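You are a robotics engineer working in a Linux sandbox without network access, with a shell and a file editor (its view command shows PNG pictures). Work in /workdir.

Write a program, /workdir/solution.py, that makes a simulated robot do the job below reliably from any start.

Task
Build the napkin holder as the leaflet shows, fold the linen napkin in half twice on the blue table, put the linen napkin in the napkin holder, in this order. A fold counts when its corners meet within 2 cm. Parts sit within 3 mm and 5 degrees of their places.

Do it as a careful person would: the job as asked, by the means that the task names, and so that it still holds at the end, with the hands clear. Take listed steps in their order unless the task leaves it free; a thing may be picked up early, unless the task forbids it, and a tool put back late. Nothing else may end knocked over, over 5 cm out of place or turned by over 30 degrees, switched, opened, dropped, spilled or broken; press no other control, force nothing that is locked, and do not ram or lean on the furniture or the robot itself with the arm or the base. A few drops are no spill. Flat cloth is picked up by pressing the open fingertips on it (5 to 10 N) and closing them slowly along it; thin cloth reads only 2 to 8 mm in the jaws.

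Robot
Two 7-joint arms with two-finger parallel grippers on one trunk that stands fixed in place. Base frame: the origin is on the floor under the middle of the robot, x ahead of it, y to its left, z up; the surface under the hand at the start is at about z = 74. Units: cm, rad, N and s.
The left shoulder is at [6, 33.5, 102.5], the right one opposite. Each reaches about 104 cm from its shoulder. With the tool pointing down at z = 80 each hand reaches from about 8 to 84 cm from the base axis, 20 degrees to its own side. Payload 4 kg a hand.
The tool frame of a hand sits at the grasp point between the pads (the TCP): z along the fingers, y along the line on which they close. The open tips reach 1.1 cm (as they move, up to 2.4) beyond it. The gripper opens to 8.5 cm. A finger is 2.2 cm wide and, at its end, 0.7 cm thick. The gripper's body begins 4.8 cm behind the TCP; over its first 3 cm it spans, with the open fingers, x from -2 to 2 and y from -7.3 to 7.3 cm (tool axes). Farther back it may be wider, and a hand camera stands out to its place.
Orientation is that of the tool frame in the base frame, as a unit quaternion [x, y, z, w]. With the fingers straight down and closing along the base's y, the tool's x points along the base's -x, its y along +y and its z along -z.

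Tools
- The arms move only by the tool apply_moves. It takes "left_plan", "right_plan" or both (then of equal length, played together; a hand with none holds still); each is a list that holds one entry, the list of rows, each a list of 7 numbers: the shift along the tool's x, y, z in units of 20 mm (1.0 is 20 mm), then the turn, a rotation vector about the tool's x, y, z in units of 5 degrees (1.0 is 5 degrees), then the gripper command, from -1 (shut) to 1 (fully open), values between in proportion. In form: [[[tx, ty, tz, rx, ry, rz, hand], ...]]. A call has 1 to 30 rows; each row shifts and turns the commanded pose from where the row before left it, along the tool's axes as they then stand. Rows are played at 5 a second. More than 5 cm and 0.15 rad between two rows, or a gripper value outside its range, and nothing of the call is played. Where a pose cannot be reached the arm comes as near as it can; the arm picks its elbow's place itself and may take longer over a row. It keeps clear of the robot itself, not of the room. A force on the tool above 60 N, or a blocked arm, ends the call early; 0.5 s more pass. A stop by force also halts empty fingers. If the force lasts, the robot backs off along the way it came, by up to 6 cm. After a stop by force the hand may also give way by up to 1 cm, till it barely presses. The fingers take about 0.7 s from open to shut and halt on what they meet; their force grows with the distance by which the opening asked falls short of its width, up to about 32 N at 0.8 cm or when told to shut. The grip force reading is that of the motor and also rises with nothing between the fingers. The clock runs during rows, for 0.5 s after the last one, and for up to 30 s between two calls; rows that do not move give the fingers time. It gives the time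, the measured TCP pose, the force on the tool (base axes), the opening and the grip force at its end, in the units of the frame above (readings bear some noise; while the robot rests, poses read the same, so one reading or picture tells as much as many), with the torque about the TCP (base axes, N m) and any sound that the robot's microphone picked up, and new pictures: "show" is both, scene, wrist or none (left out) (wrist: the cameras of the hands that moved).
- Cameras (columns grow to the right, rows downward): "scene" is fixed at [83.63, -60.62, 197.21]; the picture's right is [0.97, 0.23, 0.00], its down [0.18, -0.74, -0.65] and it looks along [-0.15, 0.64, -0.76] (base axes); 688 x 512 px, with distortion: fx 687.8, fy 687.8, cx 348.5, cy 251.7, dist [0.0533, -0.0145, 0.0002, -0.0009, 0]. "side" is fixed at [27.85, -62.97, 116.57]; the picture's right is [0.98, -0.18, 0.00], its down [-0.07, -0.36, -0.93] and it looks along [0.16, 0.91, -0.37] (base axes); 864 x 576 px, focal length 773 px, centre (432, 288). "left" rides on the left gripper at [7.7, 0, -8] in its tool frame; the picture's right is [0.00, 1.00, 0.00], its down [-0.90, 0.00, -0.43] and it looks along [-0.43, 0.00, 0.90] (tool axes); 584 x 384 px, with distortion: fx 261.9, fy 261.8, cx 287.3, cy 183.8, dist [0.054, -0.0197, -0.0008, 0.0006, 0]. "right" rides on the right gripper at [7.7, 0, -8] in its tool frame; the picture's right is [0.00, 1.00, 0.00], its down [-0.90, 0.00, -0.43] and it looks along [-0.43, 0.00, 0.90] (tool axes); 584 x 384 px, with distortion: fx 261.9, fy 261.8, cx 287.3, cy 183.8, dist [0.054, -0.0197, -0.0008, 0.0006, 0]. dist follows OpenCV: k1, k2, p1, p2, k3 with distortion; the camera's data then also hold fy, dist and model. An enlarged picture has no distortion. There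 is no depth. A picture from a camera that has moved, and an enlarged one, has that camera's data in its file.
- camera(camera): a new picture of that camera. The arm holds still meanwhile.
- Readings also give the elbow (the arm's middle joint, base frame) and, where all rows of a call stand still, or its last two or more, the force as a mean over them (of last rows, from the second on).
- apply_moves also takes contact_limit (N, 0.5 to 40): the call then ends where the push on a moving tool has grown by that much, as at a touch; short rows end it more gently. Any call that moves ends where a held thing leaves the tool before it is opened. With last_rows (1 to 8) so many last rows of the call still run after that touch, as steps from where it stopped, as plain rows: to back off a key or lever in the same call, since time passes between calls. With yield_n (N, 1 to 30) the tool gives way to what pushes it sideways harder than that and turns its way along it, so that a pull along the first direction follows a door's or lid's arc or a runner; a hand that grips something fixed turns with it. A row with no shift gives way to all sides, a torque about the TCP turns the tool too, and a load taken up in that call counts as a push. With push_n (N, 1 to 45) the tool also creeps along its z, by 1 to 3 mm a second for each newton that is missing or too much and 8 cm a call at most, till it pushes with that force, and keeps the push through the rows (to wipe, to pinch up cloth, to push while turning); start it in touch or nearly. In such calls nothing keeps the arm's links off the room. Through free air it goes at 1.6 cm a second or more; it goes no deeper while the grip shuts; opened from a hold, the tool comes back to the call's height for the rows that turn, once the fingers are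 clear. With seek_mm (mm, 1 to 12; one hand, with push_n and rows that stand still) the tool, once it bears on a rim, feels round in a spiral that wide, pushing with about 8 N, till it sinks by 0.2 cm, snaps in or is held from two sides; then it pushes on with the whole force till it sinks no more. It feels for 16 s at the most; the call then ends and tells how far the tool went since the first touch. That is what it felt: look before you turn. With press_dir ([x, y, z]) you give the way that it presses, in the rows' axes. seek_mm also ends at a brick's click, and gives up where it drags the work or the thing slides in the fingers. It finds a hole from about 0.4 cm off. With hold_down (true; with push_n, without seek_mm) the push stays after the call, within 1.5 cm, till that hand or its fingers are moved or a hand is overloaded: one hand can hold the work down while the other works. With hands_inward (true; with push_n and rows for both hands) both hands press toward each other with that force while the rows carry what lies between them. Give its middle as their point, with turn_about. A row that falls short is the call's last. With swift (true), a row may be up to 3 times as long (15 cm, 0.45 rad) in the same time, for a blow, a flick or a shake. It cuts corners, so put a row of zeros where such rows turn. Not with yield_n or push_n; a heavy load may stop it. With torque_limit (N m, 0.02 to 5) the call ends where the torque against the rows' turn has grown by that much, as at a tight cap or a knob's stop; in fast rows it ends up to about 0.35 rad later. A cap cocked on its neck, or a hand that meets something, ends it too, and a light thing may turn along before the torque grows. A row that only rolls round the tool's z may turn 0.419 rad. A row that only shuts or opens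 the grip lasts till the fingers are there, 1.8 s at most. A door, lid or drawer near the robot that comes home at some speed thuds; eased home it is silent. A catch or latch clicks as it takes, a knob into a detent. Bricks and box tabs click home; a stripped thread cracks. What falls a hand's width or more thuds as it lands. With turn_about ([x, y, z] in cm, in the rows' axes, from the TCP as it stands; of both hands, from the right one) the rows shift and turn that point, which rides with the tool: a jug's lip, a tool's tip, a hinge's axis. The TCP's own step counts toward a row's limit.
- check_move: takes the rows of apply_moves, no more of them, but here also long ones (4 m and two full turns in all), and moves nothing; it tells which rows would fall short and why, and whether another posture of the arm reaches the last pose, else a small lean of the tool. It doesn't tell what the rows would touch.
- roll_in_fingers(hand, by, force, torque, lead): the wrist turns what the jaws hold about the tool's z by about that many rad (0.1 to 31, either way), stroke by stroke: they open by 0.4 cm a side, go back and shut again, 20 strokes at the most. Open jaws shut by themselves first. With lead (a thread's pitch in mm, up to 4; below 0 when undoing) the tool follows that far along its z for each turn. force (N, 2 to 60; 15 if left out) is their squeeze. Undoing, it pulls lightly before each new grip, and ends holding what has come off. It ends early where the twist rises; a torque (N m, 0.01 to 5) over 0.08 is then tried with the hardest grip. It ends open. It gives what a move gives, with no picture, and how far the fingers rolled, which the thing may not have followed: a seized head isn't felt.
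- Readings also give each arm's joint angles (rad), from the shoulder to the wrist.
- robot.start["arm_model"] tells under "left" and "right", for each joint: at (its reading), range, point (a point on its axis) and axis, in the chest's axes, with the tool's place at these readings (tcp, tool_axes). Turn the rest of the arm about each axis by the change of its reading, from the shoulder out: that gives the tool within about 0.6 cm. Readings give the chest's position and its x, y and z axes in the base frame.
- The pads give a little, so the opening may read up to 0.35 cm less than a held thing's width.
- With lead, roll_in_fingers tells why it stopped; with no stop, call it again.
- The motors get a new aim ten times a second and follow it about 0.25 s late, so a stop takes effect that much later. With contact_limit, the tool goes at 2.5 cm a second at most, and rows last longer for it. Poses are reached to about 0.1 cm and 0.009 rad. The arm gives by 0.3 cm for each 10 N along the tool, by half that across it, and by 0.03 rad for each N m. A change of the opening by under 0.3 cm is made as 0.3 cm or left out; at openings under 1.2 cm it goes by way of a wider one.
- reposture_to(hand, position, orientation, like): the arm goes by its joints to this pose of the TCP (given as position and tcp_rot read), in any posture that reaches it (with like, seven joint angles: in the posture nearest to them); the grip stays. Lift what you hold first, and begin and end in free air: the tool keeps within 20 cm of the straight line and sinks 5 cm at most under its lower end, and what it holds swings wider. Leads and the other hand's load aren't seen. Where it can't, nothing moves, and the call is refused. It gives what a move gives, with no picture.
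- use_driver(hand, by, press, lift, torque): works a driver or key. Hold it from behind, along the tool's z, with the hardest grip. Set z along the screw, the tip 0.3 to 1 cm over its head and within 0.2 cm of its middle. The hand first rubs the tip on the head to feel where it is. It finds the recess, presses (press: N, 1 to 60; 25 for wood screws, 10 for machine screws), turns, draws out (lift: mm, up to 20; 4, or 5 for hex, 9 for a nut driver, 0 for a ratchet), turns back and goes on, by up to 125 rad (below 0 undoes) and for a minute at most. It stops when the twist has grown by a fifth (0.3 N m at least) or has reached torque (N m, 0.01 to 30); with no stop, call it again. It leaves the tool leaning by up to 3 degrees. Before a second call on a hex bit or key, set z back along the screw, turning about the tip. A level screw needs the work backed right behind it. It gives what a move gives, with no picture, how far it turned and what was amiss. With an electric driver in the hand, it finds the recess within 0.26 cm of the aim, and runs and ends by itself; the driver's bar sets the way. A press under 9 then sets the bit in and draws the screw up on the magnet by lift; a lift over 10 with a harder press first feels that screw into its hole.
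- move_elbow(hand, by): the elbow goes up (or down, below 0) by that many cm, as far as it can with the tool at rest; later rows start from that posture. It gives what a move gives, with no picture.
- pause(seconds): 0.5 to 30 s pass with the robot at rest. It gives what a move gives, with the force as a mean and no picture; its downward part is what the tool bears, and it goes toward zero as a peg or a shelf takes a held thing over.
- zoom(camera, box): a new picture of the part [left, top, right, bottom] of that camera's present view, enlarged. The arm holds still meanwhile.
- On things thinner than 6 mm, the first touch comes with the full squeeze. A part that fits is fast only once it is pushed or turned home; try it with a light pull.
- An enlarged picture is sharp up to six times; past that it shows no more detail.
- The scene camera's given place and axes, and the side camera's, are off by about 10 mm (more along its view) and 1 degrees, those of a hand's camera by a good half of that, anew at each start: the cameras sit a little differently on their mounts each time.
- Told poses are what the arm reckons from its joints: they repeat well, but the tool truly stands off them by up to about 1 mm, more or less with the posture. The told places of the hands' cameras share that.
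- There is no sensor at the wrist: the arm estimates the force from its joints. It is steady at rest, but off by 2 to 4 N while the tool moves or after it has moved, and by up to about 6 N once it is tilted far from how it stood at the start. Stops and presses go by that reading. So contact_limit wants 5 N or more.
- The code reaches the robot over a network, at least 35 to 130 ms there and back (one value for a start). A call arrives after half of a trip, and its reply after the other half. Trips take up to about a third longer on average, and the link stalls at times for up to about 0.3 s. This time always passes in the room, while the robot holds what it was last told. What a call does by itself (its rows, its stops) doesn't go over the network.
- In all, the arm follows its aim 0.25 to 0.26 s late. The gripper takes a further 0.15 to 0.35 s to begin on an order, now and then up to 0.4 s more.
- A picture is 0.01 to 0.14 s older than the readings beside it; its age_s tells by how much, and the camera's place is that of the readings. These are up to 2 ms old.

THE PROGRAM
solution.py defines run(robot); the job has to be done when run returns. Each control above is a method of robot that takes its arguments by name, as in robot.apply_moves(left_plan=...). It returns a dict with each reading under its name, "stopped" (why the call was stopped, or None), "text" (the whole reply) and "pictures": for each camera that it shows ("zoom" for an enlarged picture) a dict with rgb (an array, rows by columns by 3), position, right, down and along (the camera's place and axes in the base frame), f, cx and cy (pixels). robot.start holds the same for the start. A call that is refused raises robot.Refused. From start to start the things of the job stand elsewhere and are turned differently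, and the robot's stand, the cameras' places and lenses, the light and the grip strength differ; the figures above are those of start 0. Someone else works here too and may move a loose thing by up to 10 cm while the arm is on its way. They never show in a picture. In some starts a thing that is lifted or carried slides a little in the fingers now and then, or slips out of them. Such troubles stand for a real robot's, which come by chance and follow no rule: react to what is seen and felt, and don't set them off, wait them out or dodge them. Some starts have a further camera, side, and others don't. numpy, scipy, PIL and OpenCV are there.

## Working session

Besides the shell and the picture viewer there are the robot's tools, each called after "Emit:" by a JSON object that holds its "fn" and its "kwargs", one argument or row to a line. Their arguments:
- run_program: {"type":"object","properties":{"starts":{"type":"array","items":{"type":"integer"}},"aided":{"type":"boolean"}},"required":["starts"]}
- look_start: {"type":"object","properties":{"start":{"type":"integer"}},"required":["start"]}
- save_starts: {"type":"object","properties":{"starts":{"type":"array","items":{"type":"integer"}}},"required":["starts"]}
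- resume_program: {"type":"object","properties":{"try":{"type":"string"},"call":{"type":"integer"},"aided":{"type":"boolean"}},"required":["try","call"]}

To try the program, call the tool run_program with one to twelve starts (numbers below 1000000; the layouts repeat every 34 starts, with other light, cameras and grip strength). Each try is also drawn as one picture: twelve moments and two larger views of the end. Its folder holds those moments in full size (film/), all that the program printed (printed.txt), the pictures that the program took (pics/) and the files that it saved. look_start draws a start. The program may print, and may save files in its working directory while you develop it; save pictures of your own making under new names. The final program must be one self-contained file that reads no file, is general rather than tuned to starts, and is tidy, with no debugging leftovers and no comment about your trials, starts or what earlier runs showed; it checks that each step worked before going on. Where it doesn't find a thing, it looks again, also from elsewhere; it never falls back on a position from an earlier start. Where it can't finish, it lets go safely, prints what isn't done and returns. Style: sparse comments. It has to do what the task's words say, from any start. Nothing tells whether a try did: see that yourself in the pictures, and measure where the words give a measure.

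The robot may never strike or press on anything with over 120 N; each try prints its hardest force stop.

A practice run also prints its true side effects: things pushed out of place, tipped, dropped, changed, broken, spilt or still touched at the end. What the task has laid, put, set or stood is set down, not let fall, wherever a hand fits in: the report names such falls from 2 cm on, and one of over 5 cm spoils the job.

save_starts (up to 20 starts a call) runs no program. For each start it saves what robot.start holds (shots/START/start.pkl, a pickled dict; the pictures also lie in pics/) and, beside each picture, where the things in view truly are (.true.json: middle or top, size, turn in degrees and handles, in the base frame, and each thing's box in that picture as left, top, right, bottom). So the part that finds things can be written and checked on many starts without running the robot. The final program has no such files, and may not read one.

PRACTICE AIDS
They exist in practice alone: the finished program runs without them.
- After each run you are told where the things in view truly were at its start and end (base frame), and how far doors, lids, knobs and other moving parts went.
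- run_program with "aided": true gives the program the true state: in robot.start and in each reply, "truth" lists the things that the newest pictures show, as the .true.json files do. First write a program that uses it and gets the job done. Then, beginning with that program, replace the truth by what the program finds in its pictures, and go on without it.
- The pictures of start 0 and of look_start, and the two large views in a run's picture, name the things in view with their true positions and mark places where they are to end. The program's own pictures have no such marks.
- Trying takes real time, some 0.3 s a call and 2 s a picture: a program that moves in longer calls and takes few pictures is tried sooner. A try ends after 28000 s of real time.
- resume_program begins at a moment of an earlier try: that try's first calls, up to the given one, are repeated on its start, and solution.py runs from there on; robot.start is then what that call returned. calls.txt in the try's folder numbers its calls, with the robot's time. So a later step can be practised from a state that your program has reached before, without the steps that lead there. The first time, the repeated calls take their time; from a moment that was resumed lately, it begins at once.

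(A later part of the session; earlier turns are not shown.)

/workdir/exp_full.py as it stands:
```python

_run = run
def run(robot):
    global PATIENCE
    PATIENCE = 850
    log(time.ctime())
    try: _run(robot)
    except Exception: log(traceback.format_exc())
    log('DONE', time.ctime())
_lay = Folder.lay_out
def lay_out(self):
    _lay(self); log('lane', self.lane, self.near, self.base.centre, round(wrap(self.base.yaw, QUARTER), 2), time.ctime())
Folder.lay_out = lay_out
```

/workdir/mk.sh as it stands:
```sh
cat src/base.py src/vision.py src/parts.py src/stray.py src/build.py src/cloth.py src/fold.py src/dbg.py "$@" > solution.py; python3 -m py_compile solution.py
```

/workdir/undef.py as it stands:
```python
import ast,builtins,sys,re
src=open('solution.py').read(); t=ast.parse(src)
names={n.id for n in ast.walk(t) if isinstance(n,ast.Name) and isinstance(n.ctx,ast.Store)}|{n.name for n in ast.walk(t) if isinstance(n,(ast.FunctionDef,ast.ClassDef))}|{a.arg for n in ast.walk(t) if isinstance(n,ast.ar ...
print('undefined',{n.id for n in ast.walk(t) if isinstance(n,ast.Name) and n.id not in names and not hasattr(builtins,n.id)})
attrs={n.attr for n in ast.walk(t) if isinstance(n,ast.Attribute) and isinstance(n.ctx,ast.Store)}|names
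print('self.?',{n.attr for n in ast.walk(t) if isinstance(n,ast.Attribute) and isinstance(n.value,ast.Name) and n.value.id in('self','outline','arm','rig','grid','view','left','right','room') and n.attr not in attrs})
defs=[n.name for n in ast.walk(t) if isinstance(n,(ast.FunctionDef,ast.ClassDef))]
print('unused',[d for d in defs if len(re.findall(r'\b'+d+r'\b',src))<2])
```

```bash
cd /workdir; sed -n 258,318p src/fold.py
```

```text
    def near_ends(self, outline):
        """The two near corners of the outline, if both hands can take them."""
        ends = [outline.farthest(-X - 0.8 * Y), outline.farthest(-X + 0.8 * Y)]
        right, left = outline.points[ends]
        if 15 < dist(right, left) < 44 and left[1] - right[1] > 12:
            poses = self.end_pinches(outline, ends)
            dbg('ends', self, right, left, outline.seen[ends], [(round(self.clearance(pose, 3.4), 1), round(-pose[1][2, 2], 2)) for pose in poses.values()])
            if apart(*poses.values()) > 1 and all(self.clearance(pose, 3.4) > 0.3 and -pose[1][2, 2] > 0.6 for pose in poses.values()):
                return ends
        return None

    def end_pinches(self, outline, ends):
        u, poses = unit(np.diff(outline.points[ends], axis=0)[0]), {}
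        for arm, k in zip((self.right, self.left), ends):
            inward = unit(unit(outline.along(k, 3) - outline.points[k]) + unit(outline.along(k, -3) - outline.points[k]) + outline.inward(k))
            spot = outline.points[k] + inward * 1.8 - perp(u) * (self.inset() - 1.2)
            poses[arm] = pinch_pose(arm, at(spot, TABLE), QUARTER + np.clip(angle_of(u) - QUARTER, -0.5, 0.5) - math.pi, 3.4)
        return poses

    def draw_again(self, outline, ends):
        self.pinch(self.end_pinches(outline, ends), 3.4)
        self.test_grip(self.hands)
        start, angle = self.take_up_line()
        self.carry([self.hold(start + X * 2, angle, 12)] + self.across(self.track, ((10, 34),)))
        self.tauten()
        self.draw(self.track)
        self.let_go(self.hands)

    def middles(self, outline, ends):
        """The middles of the side hems, if all lies flat but for the far hem, which a draw leaves turned over."""
        hems = [outline.along(k, sense * np.arange(0, 22, Outline.STEP)) for k, sense in zip(ends, (1, -1))]
        right, left = [hem[np.argmin(np.abs(np.linalg.norm(hem - hem[0], axis=1) - SIDE / 2 + 0.1))] for hem in hems]
        straight = min(outline.straight(k, sense, 0.7)[0] for k, sense in zip(ends, (1, -1)))
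        skew = dist(hems[0][0], left) - dist(hems[1][0], right)
        widths = np.array([dist(right, left), dist(*outline.points[ends])])
        dbg('middles', self, round(straight, 1), round(skew, 2), widths, round(outline.area / SIDE ** 2, 3), right, left)
        if straight > 25 and abs(skew) < 1.6 and np.abs(widths - SIDE + 0.2).max() < 0.8 and abs(angle_of(left - right) - QUARTER) < 0.25:
            return right, left
        return None

    def release(self, ahead, steps):
        """Opens the fingers while they move on, so that the tuft falls forward."""
        self.rig.play({a: [(*within(a, a.p + at(ahead * d, 0), a.R), w) for d, w in steps] for a in self.hands})
        self.rig.move({a: [within(a, a.p + at(ahead * 0.8, z), a.R) for z in (3, 12)] for a in self.hands}, step=2)

    def fold_once(self, right, left):
        u = unit(left - right)
        yaw = angle_of(u) - math.pi
        self.pinch({self.right: pinch_pose(self.right, at(right + u * 1.0, TABLE), yaw, 3.8, 0.15),
                    self.left: pinch_pose(self.left, at(left - u * 1.1, TABLE), yaw, 3.8)}, 3.8)
        self.test_grip(self.hands)
        start, angle = self.take_up_line(-0.1)
        depth = min(self.room.leaflet_gap(at((self.near, self.lane + dy), TABLE)) for dy in (0, 18)) / 0.81
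        end = np.array([self.near + 2 + np.clip((depth - SIDE) / 2, 1, 2.5), self.lane + 4])
        # Close to the trunk the right arm cannot go far to the left without meeting the other.
        run, splay = min(27, 44 + end[0] / 2 - end[1]), (-0.2, 0.3)
        self.carry([self.hold(start, angle, 8), self.hold(start, angle, 20)])
        # The table's edge combs the far hem open.
        self.carry(self.across(self.track, ((-7, 20), (-7, 10), (2, 8), (18, 8)), 0.3))
        dbg('combed', self)
        self.carry(self.across(self.track, ((19, 22),)) + [self.hold(end + [5, 10], 0.8, 23, 0.1), self.hold(end + Y * run, 0, 22, 0.3, splay)], 2.8)
```

```bash
cd /workdir; for d in runs/06[0-2]_start{27,31,61,133,129,95,65,99}; do [ -f $d/log.txt ] && echo == $d && grep -E "^lane|corner |took w|TEXT" $d/log.txt | cut -c1-200 | head -20; done; cat sc.py
```

```text
== runs/060_start133
   TEXT right hand out of reach, approached as far as the arm can: row 5 (row 5: joint 4 at its end (1 is at the shoulder); short by 2.5 cm and 0.017 rad) [ 0.06  0.32  0.65  1.53 -0.2   1.35 -2.53] [
   TEXT right hand out of reach, approached as far as the arm can: row 3 (row 3: joint 4 at its end (1 is at the shoulder); short by 0.9 cm and 0.052 rad) [ 0.06  0.32  0.65  1.53 -0.2   1.35 -2.53] [
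lane 26.577404022216797 24.455521472392665 [47.1  9.6 74.9] 0.01 Fri Dec 25 21:56:52 2026
lane 28.495515823364258 24.455521472392665 [47.02 11.5  74.9 ] 0.01 Fri Dec 25 22:04:08 2026
lane 28.297975540161133 24.455521472392665 [47.17 11.33 74.9 ] 0.0 Fri Dec 25 22:05:14 2026
   TEXT left hand out of reach, approached as far as the arm can: row 11 (row 11: joint 4 at its end (1 is at the shoulder); short by 0.8 cm and 0.0 rad) [-1.02  1.01 -1.17  2.52  1.52  0.9  -1.37] [ 
[691s c348 v64] corner [21.93 48.04] [57.43 47.82] 17.55 2.53
   TEXT left hand out of reach, approached as far as the arm can: row 5 (row 5: joint 4 at its end (1 is at the shoulder); short by 0.2 cm and 0.0 rad) [-1.09  1.35 -1.51  2.53  1.49  1.36 -1.42] [ 0.
[705s c355 v65] corner [21.91 47.93] [57.41 47.79] 17.16 2.54
   TEXT left hand out of reach, approached as far as the arm can: row 5 (row 5: joint 4 at its end (1 is at the shoulder); short by 0.2 cm and 0.0 rad) [-1.1   1.35 -1.51  2.53  1.49  1.35 -1.41] [ 0.
[718s c362 v66] corner [21.92 48.07] [57.42 47.67] 17.25 2.53
   TEXT left hand out of reach, approached as far as the arm can: row 5 (row 5: joint 4 at its end (1 is at the shoulder); short by 0.2 cm and 0.0 rad) [-1.1   1.33 -1.49  2.53  1.49  1.33 -1.39] [ 0.
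[730s c369 v67] corner [21.92 48.07] [57.42 47.69] 17.25 2.54
   TEXT left hand out of reach, approached as far as the arm can: row 5 (row 5: joint 4 at its end (1 is at the shoulder); short by 0.2 cm and 0.0 rad) [-1.09  1.35 -1.51  2.53  1.49  1.36 -1.41] [ 0.
[743s c376 v68] corner [21.77 47.86] [57.27 47.85] 17.11 2.69
   TEXT left hand out of reach, approached as far as the arm can: row 5 (row 5: joint 4 at its end (1 is at the shoulder); short by 0.2 cm and 0.0 rad) [-1.09  1.35 -1.51  2.53  1.5   1.36 -1.43] [ 0.
[756s c383 v69] corner [21.98 48.04] [57.48 47.82] 17.1 2.48
lane 28.498804092407227 24.455521472392665 [47.06 11.51 74.9 ] 0.01 Fri Dec 25 22:15:40 2026
== runs/061_start133
   TEXT right hand out of reach, approached as far as the arm can: row 5 (row 5: joint 4 at its end (1 is at the shoulder); short by 2.5 cm and 0.017 rad) [ 0.06  0.32  0.65  1.53 -0.2   1.35 -2.53] [
   TEXT right hand out of reach, approached as far as the arm can: row 3 (row 3: joint 4 at its end (1 is at the shoulder); short by 0.9 cm and 0.052 rad) [ 0.06  0.32  0.65  1.53 -0.2   1.35 -2.53] [
   TEXT right hand out of reach, approached as far as the arm can: row 2 (row 2: joint 4 at its end (1 is at the shoulder); short by 1.7 cm and 0.105 rad) [ 0.06  0.32  0.65  1.53 -0.2   1.35 -2.53] [
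   TEXT right hand out of reach, approached as far as the arm can: row 1 (row 1: joint 4 at its end (1 is at the shoulder); short by 2.3 cm and 0.105 rad) [ 0.06  0.32  0.65  1.53 -0.2   1.35 -2.53] [
   TEXT right hand out of reach, approached as far as the arm can: row 1 (row 1: joint 4 at its end (1 is at the shoulder); short by 3.0 cm and 0.105 rad) [ 0.06  0.32  0.65  1.53 -0.2   1.35 -2.53] [
   TEXT right hand out of reach, approached as far as the arm can: row 1 (row 1: joint 4 at its end (1 is at the shoulder); short by 3.6 cm and 0.105 rad) [ 0.06  0.32  0.65  1.54 -0.2   1.35 -2.53] [
   TEXT right hand out of reach, approached as far as the arm can: row 1 (row 1: joint 4 at its end (1 is at the shoulder); short by 4.4 cm and 0.122 rad) [ 0.06  0.32  0.65  1.53 -0.2   1.35 -2.53] [
lane 31.04277229309082 24.49246153846157 [47.45 13.79 74.9 ] 0.03 Fri Dec 25 23:09:55 2026
   TEXT right hand out of reach, approached as far as the arm can: row 22 (row 22: the arm would meet the other arm; short by 1.6 cm and 0.105 rad) [-0.87  0.81 -1.13  1.36  1.08  1.3  -0.32] [ 1.49  
[494s c263 v48] corner [21.12 51.14] [56.61 50.32] 17.41 3.37
lane 31.210664749145508 24.49246153846157 [47.38 13.96 74.9 ] 0.03 Fri Dec 25 23:19:56 2026
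   TEXT right hand out of reach, approached as far as the arm can: row 22 (row 22: the arm would meet the other arm; short by 1.5 cm and 0.105 rad) [-0.87  0.83 -1.16  1.35  1.1   1.32 -0.33] [ 1.49  
[712s c353 v65] corner [20.73 51.04] [56.23 50.83] 17.85 3.76
[731s c358 v66] took w 0.2 0.0 tips [21.94 48.94 75.18] [21.85 35.3  75.17] K [[22.0,51.2,76.1],[21.5,50.1,75.6],[56.3,51.1,74.1],[56.4,50.9,74.1]] top 76.1
[757s c368 v67] corner [20.74 51.41] [56.23 50.8 ] 18.0 3.76
== runs/062_start133
   TEXT right hand out of reach, approached as far as the arm can: row 5 (row 5: joint 4 at its end (1 is at the shoulder); short by 2.5 cm and 0.017 rad) [ 0.06  0.32  0.65  1.53 -0.2   1.35 -2.53] [
   TEXT right hand out of reach, approached as far as the arm can: row 3 (row 3: joint 4 at its end (1 is at the shoulder); short by 0.9 cm and 0.052 rad) [ 0.06  0.32  0.65  1.53 -0.2   1.35 -2.53] [
   TEXT right hand out of reach, approached as far as the arm can: row 2 (row 2: joint 4 at its end (1 is at the shoulder); short by 1.7 cm and 0.105 rad) [ 0.06  0.32  0.65  1.53 -0.2   1.35 -2.53] [
   TEXT right hand out of reach, approached as far as the arm can: row 1 (row 1: joint 4 at its end (1 is at the shoulder); short by 2.3 cm and 0.105 rad) [ 0.06  0.32  0.65  1.53 -0.2   1.35 -2.53] [
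   TEXT right hand out of reach, approached as far as the arm can: row 1 (row 1: joint 4 at its end (1 is at the shoulder); short by 3.0 cm and 0.105 rad) [ 0.06  0.32  0.65  1.53 -0.2   1.35 -2.53] [
   TEXT right hand out of reach, approached as far as the arm can: row 1 (row 1: joint 4 at its end (1 is at the shoulder); short by 3.6 cm and 0.105 rad) [ 0.06  0.32  0.65  1.53 -0.2   1.35 -2.53] [
   TEXT right hand out of reach, approached as far as the arm can: row 1 (row 1: joint 4 at its end (1 is at the shoulder); short by 4.4 cm and 0.122 rad) [ 0.06  0.32  0.65  1.53 -0.2   1.35 -2.53] [
   TRUE corner post [36.0, 55.2, 76.4] -133.0 0
   TRUE corner post [34.8, 64.1, 76.4] -40.0 0
lane 30.70280647277832 24.487037037037066 [47.81 13.39 74.9 ] 0.03 Fri Dec 25 23:45:40 2026
lane 30.90983772277832 24.487037037037066 [47.76 13.61 74.9 ] 0.03 Fri Dec 25 23:50:45 2026
   TEXT left hand out of reach, approached as far as the arm can: row 22 (row 22: the arm would meet the other arm; short by 0.6 cm and 0.052 rad) | right hand out of reach, approached as far as the a
[606s c330 v67] corner [20.23 50.58] [55.72 51.2 ] 17.55 [4.26 3.95]
[640s c343 v68] corner [20.21 50.54] [55.7  51.37] 17.55 [4.28 3.87]
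[674s c356 v69] corner [20.02 50.77] [55.51 51.16] 17.55 [4.47 4.28]
[696s c363 v70] took w 0.2 0.0 tips [21.33 48.62 75.21] [21.28 35.35 75.2 ] K [[20.8,50.4,75.9],[21.2,50.1,75.7],[56.1,49.0,74.1],[54.8,51.4,74.1]] top 76.0
[721s c373 v71] corner [19.99 50.59] [55.49 51.18] 17.7 [4.49 4.2 ]
[742s c380 v72] took w 0.2 0.0 tips [21.26 48.47 75.21] [21.26 34.99 75.21] K [[20.6,50.2,75.9],[21.2,50.0,75.8],[56.1,49.0,74.1],[54.8,51.4,74.1]] top 76.0
[768s c390 v73] corner [19.93 50.41] [55.42 51.1 ] 17.55 [4.56 4.22]
[790s c397 v74] took w 0.2 0.0 tips [21.25 48.25 75.3 ] [21.26 35.01 75.19] K [[20.5,49.7,75.9],[21.3,49.7,75.8],[56.0,49.0,74.1],[54.7,51.4,74.1]] top 76.2
== runs/060_start129
lane 34.74212646484375 24.45238095238098 [43.98 13.12 74.9 ] -0.46 Fri Dec 25 21:52:40 2026
   TEXT right hand out of reach, approached as far as the arm can: row 4 (row 4: the arm would meet the other arm; short by 1.6 cm and 0.07 rad) [-0.71  0.72 -0.62  1.39  0.79  0.98 -0.14] [ 1.37  1.2
lane 34.76567077636719 24.45238095238098 [43.85 13.13 74.9 ] -0.46 Fri Dec 25 22:05:50 2026
   TEXT left hand out of reach, approached as far as the arm can: row 7 (row 7: the arm would meet the other arm; short by 1.0 cm and 0.0 rad) | right hand out of reach, approached as far as the arm c
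   TEXT right hand out of reach, approached as far as the arm can: row 1 (row 1: the arm would meet the other arm; short by 1.0 cm and 0.0 rad) [-0.48  0.64 -0.31  1.49  0.57  0.83 -0.09] [ 1.36  1.15
lane 34.66680145263672 24.45238095238098 [43.83 13.03 74.9 ] -0.46 Fri Dec 25 22:20:03 2026
== runs/061_start129
lane 26.0363826751709 24.452390438247036 [42.28  7.89 74.9 ] -0.09 Fri Dec 25 23:09:11 2026
lane 26.220685958862305 24.452390438247036 [42.26  8.05 74.9 ] -0.1 Fri Dec 25 23:24:17 2026
lane 26.251474380493164 24.452390438247036 [42.21  8.1  74.9 ] -0.09 Fri Dec 25 23:29:59 2026
import sys,re,glob
run=sys.argv[1]
for s in sys.argv[2:]:
    print('==',s)
    for l in open(f'runs/{run}_start{s}/log.txt'):
        if not re.search(r"corner \[|took|bumped|not even|be taken|stowed|F2|60 N|in the holder",l) or 'TRUE' in l: continue
        l=re.sub(r'array\(|\)|np.float64\(','',l.strip()); l=re.sub(r' +',' ',l).replace('[ ','[').replace(' ]',']'); l=re.sub(r'tips.*K ','K ',l); l=re.sub(r' c\d+ ',' ',l); l=re.sub(r'area \S+ M ','',l); l=re.sub(r' hidden \d+','',l)
        if 'took' in l and ('99.' in l or '100.' in l or ' 3.' in l.split('K')[0]): continue
        print(l[:190])
```

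```bash
cd /workdir; sh mk.sh exp_full.py; python3 undef.py; cp -r src src_bak_065
```

```text
undefined set()
self.? set()
unused []
```

Emit:
{"fn": "run_program", "kwargs": {
  "starts": [133,129,137,144,146,106,141,120,113,116,109,111],
  "aided": true
}}

```text
start 133: the program ran to its end; ended at 591 s after 309 calls; force stops 0; side effects: none; picture: runs/065_start133/film.png
truly, at the start (base frame, cm): napkin holder middle [47.4, 19.9, 74.9], turned -88.0 degrees; corner post middle [36.0, 55.2, 76.4], turned -133.0 degrees; corner post middle [34.8, 64.1, 76.4], turned -40.0 degrees; corner post middle [55.3, 43.4, 76.4], turned 180.0 degrees; corner post middle [43.2, 47.9, 76.4], turned -112.0 degrees; side slat middle [38.0, 69.6, 75.8], turned 4.0 degrees; side slat middle [30.0, 51.3, 75.8], turned 88.0 degrees; side slat middle [53.2, 57.2, 75.8], turned 52.0 degrees; linen napkin middle [44.7, 81.0, 76.0], its own corners [[46.5, 77.1, 74.1], [53.3, 74.0, 74.9], [51.3, 84.0, 76.3], [31.0, 84.4, 74.1]], 22% lying open; blue table top [58.5, 54.0, 74.0], turned 180.0 degrees; napkin holder top [47.4, 19.9, 75.8], turned -88.0 degrees; leaflet middle [76.6, 46.5, 87.3], turned -89.0 degrees
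truly, at the end (base frame, cm): napkin holder middle [47.4, 9.9, 74.9], turned -89.0 degrees; corner post middle [59.7, -2.2, 77.0], turned -89.0 degrees; corner post middle [59.4, 22.2, 77.0], turned 1.0 degrees; corner post middle [35.3, -2.4, 77.0], turned -179.0 degrees; corner post middle [35.1, 22.0, 77.0], turned -89.0 degrees; side slat middle [47.5, -2.3, 76.7], turned 1.0 degrees; side slat middle [59.6, 10.0, 76.7], turned 91.0 degrees; side slat middle [47.3, 22.1, 76.7], turned 1.0 degrees; linen napkin middle [48.3, 11.1, 76.0], its own corners [[56.9, 19.4, 76.1], [57.0, 18.6, 76.1], [56.8, 19.0, 76.4], [57.1, 18.9, 75.9]], 25% lying open; blue table top [58.5, 54.0, 74.0], turned 180.0 degrees; napkin holder top [47.4, 9.9, 75.8], turned -89.0 degrees; leaflet middle [76.6, 46.5, 87.3], turned -89.0 degrees
truly, parts that move: radio volume knob turns from 0 (shut) to 270 (open) degrees: 0 at the start, 0 to 0 on the way, 0 at the end
The holder is built, and the napkin lies in it, folded twice.

start 129: the program ran to its end; ended at 566 s after 309 calls; force stops 0; side effects: none; picture: runs/065_start129/film.png
truly, at the start (base frame, cm): napkin holder middle [43.9, 13.1, 74.9], turned -117.0 degrees; corner post middle [30.8, 56.5, 76.4], turned -78.0 degrees; corner post middle [30.5, 36.5, 76.4], turned -36.0 degrees; corner post middle [33.4, 64.0, 76.4], turned 119.0 degrees; corner post middle [39.1, 60.0, 76.4], turned -13.0 degrees; side slat middle [43.2, 53.6, 75.8], turned -86.0 degrees; side slat middle [48.9, 56.4, 75.8], turned -100.0 degrees; side slat middle [57.6, 60.2, 75.8], turned -79.0 degrees; linen napkin middle [40.7, 84.2, 75.8], its own corners [[42.9, 82.4, 74.0], [49.6, 78.5, 74.6], [47.5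, 84.4, 77.3], [26.2, 91.2, 74.4]], 25% lying open; blue table top [58.5, 54.0, 74.0], turned 180.0 degrees; napkin holder top [43.9, 13.1, 75.8], turned -117.0 degrees
truly, at the end (base frame, cm): napkin holder middle [42.2, 7.9, 74.9], turned -95.0 degrees; corner post middle [55.6, 18.9, 77.0], turned -95.0 degrees; corner post middle [28.9, -3.1, 77.0], turned -5.0 degrees; corner post middle [53.2, -5.5, 77.0], turned 175.0 degrees; corner post middle [31.3, 21.2, 77.0], turned -5.0 degrees; side slat middle [43.3, 20.0, 76.7], turned -5.0 degrees; side slat middle [54.4, 6.7, 76.7], turned -95.0 degrees; side slat middle [41.0, -4.2, 76.7], turned -5.0 degrees; linen napkin middle [43.6, 9.4, 76.0], its own corners [[53.3, 16.3, 75.9], [53.3, 16.0, 75.9], [52.9, 16.2, 76.3], [53.1, 15.8, 76.2]], 26% lying open; blue table top [58.5, 54.0, 74.0], turned 180.0 degrees; napkin holder top [42.2, 7.9, 75.8], turned -95.0 degrees; leaflet middle [77.4, 44.5, 87.3], turned -87.0 degrees
truly, parts that move: radio volume knob turns from 0 (shut) to 270 (open) degrees: 0 at the start, 0 to 0 on the way, 0 at the end; radio tuning knob turns from 0 (shut) to 270 (open) degrees: 0 at the start, 0 to 0 on the way, 0 at the end
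The holder is built, and the napkin lies in it, folded twice.

start 137: the program ran to its end; ended at 893 s after 425 calls; force stops 0; side effects: none; picture: runs/065_start137/film.png
truly, at the start (base frame, cm): napkin holder middle [52.7, 14.7, 74.9], turned -83.0 degrees; corner post middle [71.6, 42.9, 76.4], turned -47.0 degrees; corner post middle [45.4, 62.6, 76.4], turned -75.0 degrees; corner post middle [49.8, 35.0, 76.4], turned -155.0 degrees; corner post middle [42.7, 48.8, 76.4], turned 73.0 degrees; side slat middle [51.8, 51.8, 75.8], turned -96.0 degrees; side slat middle [59.0, 46.3, 75.8], turned -75.0 degrees; side slat middle [66.7, 59.6, 75.8], turned -93.0 degrees; linen napkin middle [60.6, 77.9, 76.3], its own corners [[62.2, 74.8, 74.3], [63.0, 66.6, 74.1], [67.4, 72.1, 79.4], [46.5, 84.6, 74.1]], 24% lying open; blue table top [68.5, 49.0, 74.0], turned 180.0 degrees; napkin holder top [52.7, 14.7, 75.8], turned -83.0 degrees
truly, at the end (base frame, cm): napkin holder middle [53.4, 5.1, 74.9], turned -89.0 degrees; corner post middle [65.3, 17.6, 77.0], turned -89.0 degrees; corner post middle [41.5, -7.4, 77.0], turned -89.0 degrees; corner post middle [41.0, 17.0, 77.0], turned -179.0 degrees; corner post middle [65.9, -6.8, 77.0], turned 91.0 degrees; side slat middle [53.7, -7.1, 76.7], turned -179.0 degrees; side slat middle [65.6, 5.4, 76.7], turned -89.0 degrees; side slat middle [53.2, 17.3, 76.7], turned -179.0 degrees; linen napkin middle [58.3, 43.0, 74.2], its own corners [[61.8, 28.0, 74.2], [44.5, 23.6, 74.1], [40.5, 58.6, 74.1], [65.7, 61.9, 74.1]], 80% lying open; blue table top [68.5, 49.0, 74.0], turned 180.0 degrees; napkin holder top [53.4, 5.1, 75.8], turned -89.0 degrees; leaflet middle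 [87.5, 43.7, 87.3], turned -87.0 degrees
Starting over: the napkin was not carried as planned
Starting over: the first fold is not even
Starting over: the napkin was not carried as planned
Stopped, because the napkin did not come to lie evenly folded in the holder. Not done: folding the napkin and putting it in.

start 144: the program ran to its end; ended at 923 s after 457 calls; force stops 0; side effects: none; picture: runs/065_start144/film.png
truly, at the start (base frame, cm): napkin holder middle [45.4, 16.2, 74.9], turned -85.0 degrees; corner post middle [46.0, 58.2, 76.4], turned -2.0 degrees; corner post middle [39.3, 68.2, 76.4], turned -81.0 degrees; corner post middle [66.4, 44.1, 76.4], turned 26.0 degrees; corner post middle [50.2, 41.3, 76.4], turned 151.0 degrees; side slat middle [38.1, 52.2, 75.8], turned -81.0 degrees; side slat middle [56.2, 46.8, 75.8], turned -81.0 degrees; side slat middle [61.6, 48.2, 75.8], turned -94.0 degrees; linen napkin middle [46.9, 74.8, 76.0], its own corners [[49.3, 72.6, 74.3], [56.0, 71.7, 74.9], [52.5, 61.8, 74.1], [31.3, 79.6, 74.2]], 31% lying open; blue table top [63.5, 49.0, 74.0], turned 180.0 degrees; napkin holder top [45.4, 16.2, 75.8], turned -85.0 degrees
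truly, at the end (base frame, cm): napkin holder middle [45.6, 5.1, 74.9], turned -89.0 degrees; corner post middle [33.3, 17.1, 77.0], turned 1.0 degrees; corner post middle [57.7, 17.4, 77.0], turned -89.0 degrees; corner post middle [33.6, -7.2, 77.0], turned 1.0 degrees; corner post middle [58.0, -7.0, 77.0], turned -179.0 degrees; side slat middle [57.8, 5.2, 76.7], turned -89.0 degrees; side slat middle [45.5, 17.2, 76.7], turned 1.0 degrees; side slat middle [45.7, -7.1, 76.7], turned -179.0 degrees; linen napkin middle [55.2, 43.3, 74.3], its own corners [[47.1, 21.5, 74.3], [34.7, 54.8, 74.1], [62.5, 64.3, 74.1], [59.8, 31.5, 74.2]], 74% lying open; blue table top [63.5, 49.0, 74.0], turned 180.0 degrees; napkin holder top [45.6, 5.1, 75.8], turned -89.0 degrees; leaflet middle [82.5, 48.7, 87.3], turned -85.0 degrees
Starting over: the first fold is not even
Starting over: the first fold is not even
Stopped, because the napkin did not come to lie evenly folded in the holder. Not done: folding the napkin and putting it in.

start 146: the program ran to its end; ended at 604 s after 325 calls; force stops 0; side effects: none; picture: runs/065_start146/film.png
truly, at the start (base frame, cm): napkin holder middle [49.3, 13.2, 74.9], turned 89.0 degrees; corner post middle [46.1, 67.0, 76.4], turned -97.0 degrees; corner post middle [34.1, 41.8, 76.4], turned 1.0 degrees; corner post middle [35.6, 50.3, 76.4], turned -3.0 degrees; corner post middle [37.5, 33.6, 76.4], turned -18.0 degrees; side slat middle [50.9, 51.6, 75.8], turned -86.0 degrees; side slat middle [57.3, 47.9, 75.8], turned -87.0 degrees; side slat middle [46.2, 47.9, 75.8], turned -85.0 degrees; linen napkin middle [46.4, 79.3, 76.3], its own corners [[46.8, 76.6, 74.1], [53.4, 72.3, 74.4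], [54.9, 74.7, 78.4], [37.2, 91.4, 74.3]], 20% lying open; blue table top [63.5, 49.0, 74.0], turned 180.0 degrees; napkin holder top [49.3, 13.2, 75.8], turned 89.0 degrees; leaflet middle [79.0, 36.1, 87.3], turned -88.0 degrees
truly, at the end (base frame, cm): napkin holder middle [49.2, 5.0, 74.9], turned 90.0 degrees; corner post middle [37.0, 17.2, 77.0], turned -90.0 degrees; corner post middle [61.4, 17.3, 77.0], turned 0.0 degrees; corner post middle [61.5, -7.1, 77.0], turned 0.0 degrees; corner post middle [37.0, -7.2, 77.0], turned 0.0 degrees; side slat middle [49.2, -7.1, 76.7], turned 0.0 degrees; side slat middle [37.0, 5.0, 76.7], turned -90.0 degrees; side slat middle [49.2, 17.2, 76.7], turned 0.0 degrees; linen napkin middle [50.0, 6.4, 76.1], its own corners [[58.6, 14.6, 75.9], [59.0, 13.9, 75.9], [58.8, 14.5, 75.9], [58.7, 14.1, 76.2]], 26% lying open; blue table top [63.5, 49.0, 74.0], turned 180.0 degrees; napkin holder top [49.2, 5.0, 75.8], turned 90.0 degrees; leaflet middle [79.0, 36.1, 87.3], turned -88.0 degrees
truly, parts that move: radio volume knob turns from 0 (shut) to 270 (open) degrees: 0 at the start, 0 to 0 on the way, 0 at the end
The holder is built, and the napkin lies in it, folded twice.

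start 106: the program ran to its end; ended at 929 s after 468 calls; force stops 0; side effects: none; picture: runs/065_start106/film.png
truly, at the start (base frame, cm): napkin holder middle [55.4, 9.1, 74.9], turned -14.0 degrees; corner post middle [51.7, 32.1, 76.4], turned -56.0 degrees; corner post middle [57.3, 29.2, 76.4], turned 165.0 degrees; corner post middle [47.1, 63.3, 76.4], turned -107.0 degrees; corner post middle [53.1, 50.6, 76.4], turned -171.0 degrees; side slat middle [38.0, 39.7, 75.8], turned -94.0 degrees; side slat middle [62.8, 43.7, 75.8], turned -99.0 degrees; side slat middle [69.1, 48.2, 75.8], turned -94.0 degrees; linen napkin middle [54.1, 79.6, 76.0], its own corners [[55.6, 76.8, 74.3], [61.8, 72.4, 74.5], [50.7, 73.5, 74.1], [42.0, 89.4, 74.2]], 25% lying open; blue table top [68.5, 49.0, 74.0], turned 180.0 degrees; napkin holder top [55.4, 9.1, 75.8], turned -14.0 degrees
truly, at the end (base frame, cm): napkin holder middle [54.7, 5.8, 74.9], turned -2.0 degrees; corner post middle [43.1, 18.5, 77.0], turned -2.0 degrees; corner post middle [66.4, -6.9, 77.0], turned 178.0 degrees; corner post middle [42.0, -5.9, 77.0], turned -92.0 degrees; corner post middle [67.4, 17.5, 77.0], turned 178.0 degrees; side slat middle [42.5, 6.3, 76.7], turned -92.0 degrees; side slat middle [66.9, 5.3, 76.7], turned -92.0 degrees; side slat middle [55.2, 17.9, 76.7], turned -2.0 degrees; linen napkin middle [55.5, 7.3, 76.2], its own corners [[64.4, 15.5, 76.3], [64.1, 14.3, 76.1], [64.2, 14.2, 77.0], [64.3, 14.0, 77.2]], 25% lying open; blue table top [68.5, 49.0, 74.0], turned 180.0 degrees; napkin holder top [54.7, 5.8, 75.8], turned -2.0 degrees
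truly, parts that move: radio volume knob turns from 0 (shut) to 270 (open) degrees: 0 at the start, 0 to 0 on the way, 0 at the end
Starting over: the napkin was not carried as planned
Starting over: a pinch came up empty
The holder is built, and the napkin lies in it, folded twice.

start 141: the program ran to its end; ended at 680 s after 367 calls; force stops 0; side effects: none; picture: runs/065_start141/film.png
truly, at the start (base frame, cm): napkin holder middle [55.4, 14.0, 74.9], turned -18.0 degrees; corner post middle [58.3, 52.7, 76.4], turned 132.0 degrees; corner post middle [57.2, 47.6, 76.4], turned 89.0 degrees; corner post middle [44.8, 64.2, 76.4], turned -20.0 degrees; corner post middle [38.3, 42.2, 76.4], turned 90.0 degrees; side slat middle [49.8, 45.6, 75.8], turned -101.0 degrees; side slat middle [43.1, 46.0, 75.8], turned 90.0 degrees; side slat middle [66.0, 54.3, 75.8], turned 86.0 degrees; linen napkin middle [57.4, 77.9, 76.3], its own corners [[59.1, 74.7, 74.2], [64.5, 70.0, 74.7], [64.4, 76.1, 79.0], [48.9, 86.5, 74.3]], 19% lying open; blue table top [68.5, 49.0, 74.0], turned 180.0 degrees; napkin holder top [55.4, 14.0, 75.8], turned -18.0 degrees; leaflet middle [85.5, 43.1, 87.3], turned -93.0 degrees
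truly, at the end (base frame, cm): napkin holder middle [54.6, 5.0, 74.9], turned 0.0 degrees; corner post middle [42.4, 17.3, 77.0], turned 180.0 degrees; corner post middle [42.4, -7.1, 77.0], turned 90.0 degrees; corner post middle [66.8, -7.1, 77.0], turned 0.0 degrees; corner post middle [66.7, 17.3, 77.0], turned 90.0 degrees; side slat middle [66.8, 5.1, 76.7], turned -90.0 degrees; side slat middle [54.5, 17.2, 76.7], turned -180.0 degrees; side slat middle [42.4, 5.1, 76.7], turned 90.0 degrees; linen napkin middle [55.2, 6.0, 76.0], its own corners [[63.9, 13.4, 76.5], [64.3, 13.7, 76.1], [64.2, 13.6, 76.2], [64.3, 13.2, 76.2]], 26% lying open; blue table top [68.5, 49.0, 74.0], turned 180.0 degrees; napkin holder top [54.6, 5.0, 75.8], turned 0.0 degrees; leaflet middle [85.5, 43.1, 87.3], turned -93.0 degrees
truly, parts that move: radio volume knob turns from 0 (shut) to 270 (open) degrees: 0 at the start, 0 to 0 on the way, 0 at the end
The holder is built, and the napkin lies in it, folded twice.

start 120: the program ran to its end; ended at 918 s after 489 calls; force stops 0; side effects: none; picture: runs/065_start120/film.png
truly, at the start (base frame, cm): napkin holder middle [53.0, 15.3, 74.9], turned -92.0 degrees; corner post middle [42.3, 44.7, 76.4], turned 61.0 degrees; corner post middle [37.9, 44.9, 76.4], turned -21.0 degrees; corner post middle [47.3, 66.9, 76.4], turned -150.0 degrees; corner post middle [45.6, 62.5, 76.4], turned 42.0 degrees; side slat middle [48.6, 47.9, 75.8], turned 92.0 degrees; side slat middle [57.8, 42.0, 75.8], turned 86.0 degrees; side slat middle [65.5, 47.6, 75.8], turned 87.0 degrees; linen napkin middle [53.3, 77.5, 76.1], its own corners [[55.1, 74.6, 74.6], [62.3, 72.7, 74.2], [61.0, 77.3, 77.8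], [39.6, 84.4, 74.3]], 22% lying open; blue table top [68.5, 49.0, 74.0], turned 180.0 degrees; napkin holder top [53.0, 15.3, 75.8], turned -92.0 degrees
truly, at the end (base frame, cm): napkin holder middle [52.9, 5.4, 74.9], turned -90.0 degrees; corner post middle [40.7, 17.7, 77.0], turned 90.0 degrees; corner post middle [40.6, -6.7, 77.0], turned 0.0 degrees; corner post middle [65.0, 17.6, 77.0], turned 180.0 degrees; corner post middle [65.1, -6.8, 77.0], turned 0.0 degrees; side slat middle [52.8, -6.8, 76.7], turned 180.0 degrees; side slat middle [65.1, 5.4, 76.7], turned 90.0 degrees; side slat middle [52.8, 17.6, 76.7], turned 180.0 degrees; linen napkin middle [54.4, 6.4, 76.3], its own corners [[61.5, 14.6, 77.2], [62.3, 12.3, 76.4], [62.7, 13.8, 76.4], [62.0, 14.4, 77.2]], 23% lying open; blue table top [68.5, 49.0, 74.0], turned 180.0 degrees; napkin holder top [52.9, 5.4, 75.8], turned -90.0 degrees
truly, parts that move: radio volume knob turns from 0 (shut) to 270 (open) degrees: 0 at the start, 0 to 0 on the way, 0 at the end
The holder is built, and the napkin lies in it, folded twice.

start 113: the program ran to its end; ended at 557 s after 314 calls; force stops 0; side effects: none; picture: runs/065_start113/film.png
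truly, at the start (base frame, cm): napkin holder middle [54.1, 8.8, 74.9], turned -109.0 degrees; corner post middle [64.4, 29.9, 76.4], turned -43.0 degrees; corner post middle [52.3, 29.5, 76.4], turned -153.0 degrees; corner post middle [71.2, 39.2, 76.4], turned 159.0 degrees; corner post middle [51.0, 42.6, 76.4], turned 15.0 degrees; side slat middle [44.8, 44.3, 75.8], turned -104.0 degrees; side slat middle [61.4, 46.7, 75.8], turned 77.0 degrees; side slat middle [58.0, 62.2, 75.8], turned -2.0 degrees; linen napkin middle [54.7, 76.0, 76.0], its own corners [[56.5, 72.1, 74.1], [63.3, 69.0, 74.9], [61.3, 79.0, 76.3], [41.0, 79.4, 74.1]], 22% lying open; blue table top [68.5, 49.0, 74.0], turned 180.0 degrees; napkin holder top [54.1, 8.8, 75.8], turned -109.0 degrees
truly, at the end (base frame, cm): napkin holder middle [53.1, 5.2, 74.9], turned -94.0 degrees; corner post middle [41.9, 18.4, 77.0], turned -4.0 degrees; corner post middle [66.2, 16.5, 77.0], turned 176.0 degrees; corner post middle [64.3, -7.9, 77.0], turned 176.0 degrees; corner post middle [40.0, -6.0, 77.0], turned -4.0 degrees; side slat middle [65.3, 4.3, 76.7], turned -95.0 degrees; side slat middle [54.0, 17.4, 76.7], turned 176.0 degrees; side slat middle [52.1, -6.9, 76.7], turned -4.0 degrees; linen napkin middle [53.8, 6.5, 76.0], its own corners [[62.7, 14.3, 75.9], [62.5, 14.1, 76.0], [63.3, 14.0, 76.1], [62.8, 13.0, 77.2]], 26% lying open; blue table top [68.5, 49.0, 74.0], turned 180.0 degrees; napkin holder top [53.1, 5.2, 75.8], turned -94.0 degrees; leaflet middle [88.3, 41.3, 87.3], turned -80.0 degrees
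truly, parts that move: radio volume knob turns from 0 (shut) to 270 (open) degrees: 0 at the start, 0 to 0 on the way, 0 at the end; radio tuning knob turns from 0 (shut) to 270 (open) degrees: 0 at the start, 0 to 0 on the way, 0 at the end
Starting over: the napkin was not carried as planned
The holder is built, and the napkin lies in it, folded twice.

start 116: the program ran to its end; ended at 702 s after 372 calls; force stops 0; side effects: none; picture: runs/065_start116/film.png
truly, at the start (base frame, cm): napkin holder middle [50.4, 13.1, 74.9], turned 101.0 degrees; corner post middle [64.2, 54.6, 76.4], turned 90.0 degrees; corner post middle [55.7, 62.3, 76.4], turned -32.0 degrees; corner post middle [46.7, 65.7, 76.4], turned 75.0 degrees; corner post middle [38.9, 40.1, 76.4], turned 161.0 degrees; side slat middle [48.1, 52.4, 75.8], turned -91.0 degrees; side slat middle [52.4, 42.9, 75.8], turned -98.0 degrees; side slat middle [58.5, 48.5, 75.8], turned -95.0 degrees; linen napkin middle [53.8, 77.5, 75.9], its own corners [[55.7, 75.2, 74.1], [63.3, 72.1, 74.3], [58.8, 78.8, 78.6], [39.4, 83.2, 74.2]], 24% lying open; blue table top [63.5, 54.0, 74.0], turned 180.0 degrees; napkin holder top [50.4, 13.1, 75.8], turned 101.0 degrees
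truly, at the end (base frame, cm): napkin holder middle [50.8, 11.2, 74.9], turned 93.0 degrees; corner post middle [62.3, 24.1, 77.0], turned 93.0 degrees; corner post middle [39.3, -1.7, 77.0], turned 3.0 degrees; corner post middle [63.6, -0.3, 77.0], turned 93.0 degrees; corner post middle [37.9, 22.7, 77.0], turned -177.0 degrees; side slat middle [38.6, 10.6, 76.7], turned -87.0 degrees; side slat middle [50.1, 23.4, 76.7], turned -177.0 degrees; side slat middle [51.5, -1.0, 76.7], turned -177.0 degrees; linen napkin middle [51.2, 12.1, 76.0], its own corners [[59.8, 20.1, 76.0], [59.9, 19.9, 75.9], [59.7, 19.6, 77.2], [60.0, 19.7, 76.4]], 26% lying open; blue table top [63.5, 54.0, 74.0], turned 180.0 degrees; napkin holder top [50.8, 11.2, 75.8], turned 93.0 degrees
truly, parts that move: radio volume knob turns from 0 (shut) to 270 (open) degrees: 0 at the start, 0 to 0 on the way, 0 at the end
The holder is built, and the napkin lies in it, folded twice.

start 109: the program ran to its end; ended at 785 s after 415 calls; force stops 0; side effects: none; picture: runs/065_start109/film.png
truly, at the start (base frame, cm): napkin holder middle [54.8, 13.5, 74.9], turned 81.0 degrees; corner post middle [40.2, 40.5, 76.4], turned -43.0 degrees; corner post middle [44.0, 46.9, 76.4], turned 177.0 degrees; corner post middle [45.2, 62.5, 76.4], turned 84.0 degrees; corner post middle [40.1, 53.5, 76.4], turned -38.0 degrees; side slat middle [54.4, 43.6, 75.8], turned -96.0 degrees; side slat middle [59.9, 56.3, 75.8], turned -93.0 degrees; side slat middle [45.3, 69.3, 75.8], turned -177.0 degrees; linen napkin middle [54.7, 81.0, 76.0], its own corners [[56.5, 77.1, 74.1], [63.2, 74.0, 74.9], [61.3, 84.0, 76.3], [41.0, 84.4, 74.1]], 22% lying open; blue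 table top [68.5, 54.0, 74.0], turned -180.0 degrees; napkin holder top [54.8, 13.5, 75.8], turned 81.0 degrees
truly, at the end (base frame, cm): napkin holder middle [54.5, 11.9, 74.9], turned 84.0 degrees; corner post middle [43.6, 25.3, 77.0], turned -6.0 degrees; corner post middle [65.5, -1.5, 77.0], turned 174.0 degrees; corner post middle [67.8, 22.8, 77.0], turned 84.0 degrees; corner post middle [41.1, 1.0, 77.0], turned -96.0 degrees; side slat middle [42.4, 13.1, 76.7], turned -96.0 degrees; side slat middle [53.3, -0.2, 76.7], turned 174.0 degrees; side slat middle [55.7, 24.0, 76.7], turned 174.0 degrees; linen napkin middle [55.6, 13.0, 76.0], its own corners [[64.8, 20.5, 76.2], [65.0, 20.0, 76.2], [64.8, 20.7, 76.4], [64.8, 20.1, 76.5]], 26% lying open; blue table top [68.5, 54.0, 74.0], turned -180.0 degrees; napkin holder top [54.5, 11.9, 75.8], turned 84.0 degrees; leaflet middle [86.5, 51.1, 87.3], turned -80.0 degrees
truly, parts that move: radio volume knob turns from 0 (shut) to 270 (open) degrees: 0 at the start, 0 to 0 on the way, 0 at the end
The holder is built, and the napkin lies in it, folded twice.

start 111: the program ran to its end; ended at 718 s after 363 calls; force stops 0; side effects: none; picture: runs/065_start111/film.png
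truly, at the start (base frame, cm): napkin holder middle [51.3, 14.3, 74.9], turned -86.0 degrees; corner post middle [53.4, 65.8, 76.4], turned -126.0 degrees; corner post middle [61.0, 38.8, 76.4], turned -100.0 degrees; corner post middle [55.8, 39.5, 76.4], turned -35.0 degrees; corner post middle [41.5, 55.5, 76.4], turned 61.0 degrees; side slat middle [55.1, 53.9, 75.8], turned -2.0 degrees; side slat middle [59.9, 34.0, 75.8], turned 179.0 degrees; side slat middle [58.8, 46.2, 75.8], turned -16.0 degrees; linen napkin middle [53.6, 87.6, 76.1], its own corners [[55.6, 84.3, 74.1], [63.0, 84.3, 74.7], [58.3, 90.6, 78.7], [38.9, 92.5, 74.1]], 25% lying open; blue table top [68.5, 54.0, 74.0], turned 180.0 degrees; napkin holder top [51.3, 14.3, 75.8], turned -86.0 degrees; leaflet middle [85.4, 52.2, 87.3], turned -89.0 degrees
truly, at the end (base frame, cm): napkin holder middle [51.4, 10.8, 74.9], turned -89.0 degrees; corner post middle [63.4, 23.2, 77.0], turned -89.0 degrees; corner post middle [39.3, -1.6, 77.0], turned -89.0 degrees; corner post middle [63.8, -1.2, 77.0], turned 1.0 degrees; corner post middle [39.0, 22.8, 77.0], turned 91.0 degrees; side slat middle [51.2, 23.0, 76.7], turned 1.0 degrees; side slat middle [51.6, -1.4, 76.7], turned -179.0 degrees; side slat middle [63.6, 11.0, 76.7], turned -89.0 degrees; linen napkin middle [52.1, 12.3, 76.1], its own corners [[60.8, 20.5, 75.9], [60.4, 20.0, 76.9], [60.2, 20.2, 76.7], [61.5, 20.1, 76.1]], 26% lying open; blue table top [68.5, 54.0, 74.0], turned 180.0 degrees; napkin holder top [51.4, 10.8, 75.8], turned -89.0 degrees; leaflet middle [85.4, 52.2, 87.3], turned -89.0 degrees
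truly, parts that move: radio volume knob turns from 0 (shut) to 270 (open) degrees: 0 at the start, 0 to 0 on the way, 0 at the end
Starting over: a pinch came up empty
Starting over: the napkin was not carried as planned
The holder is built, and the napkin lies in it, folded twice.
```

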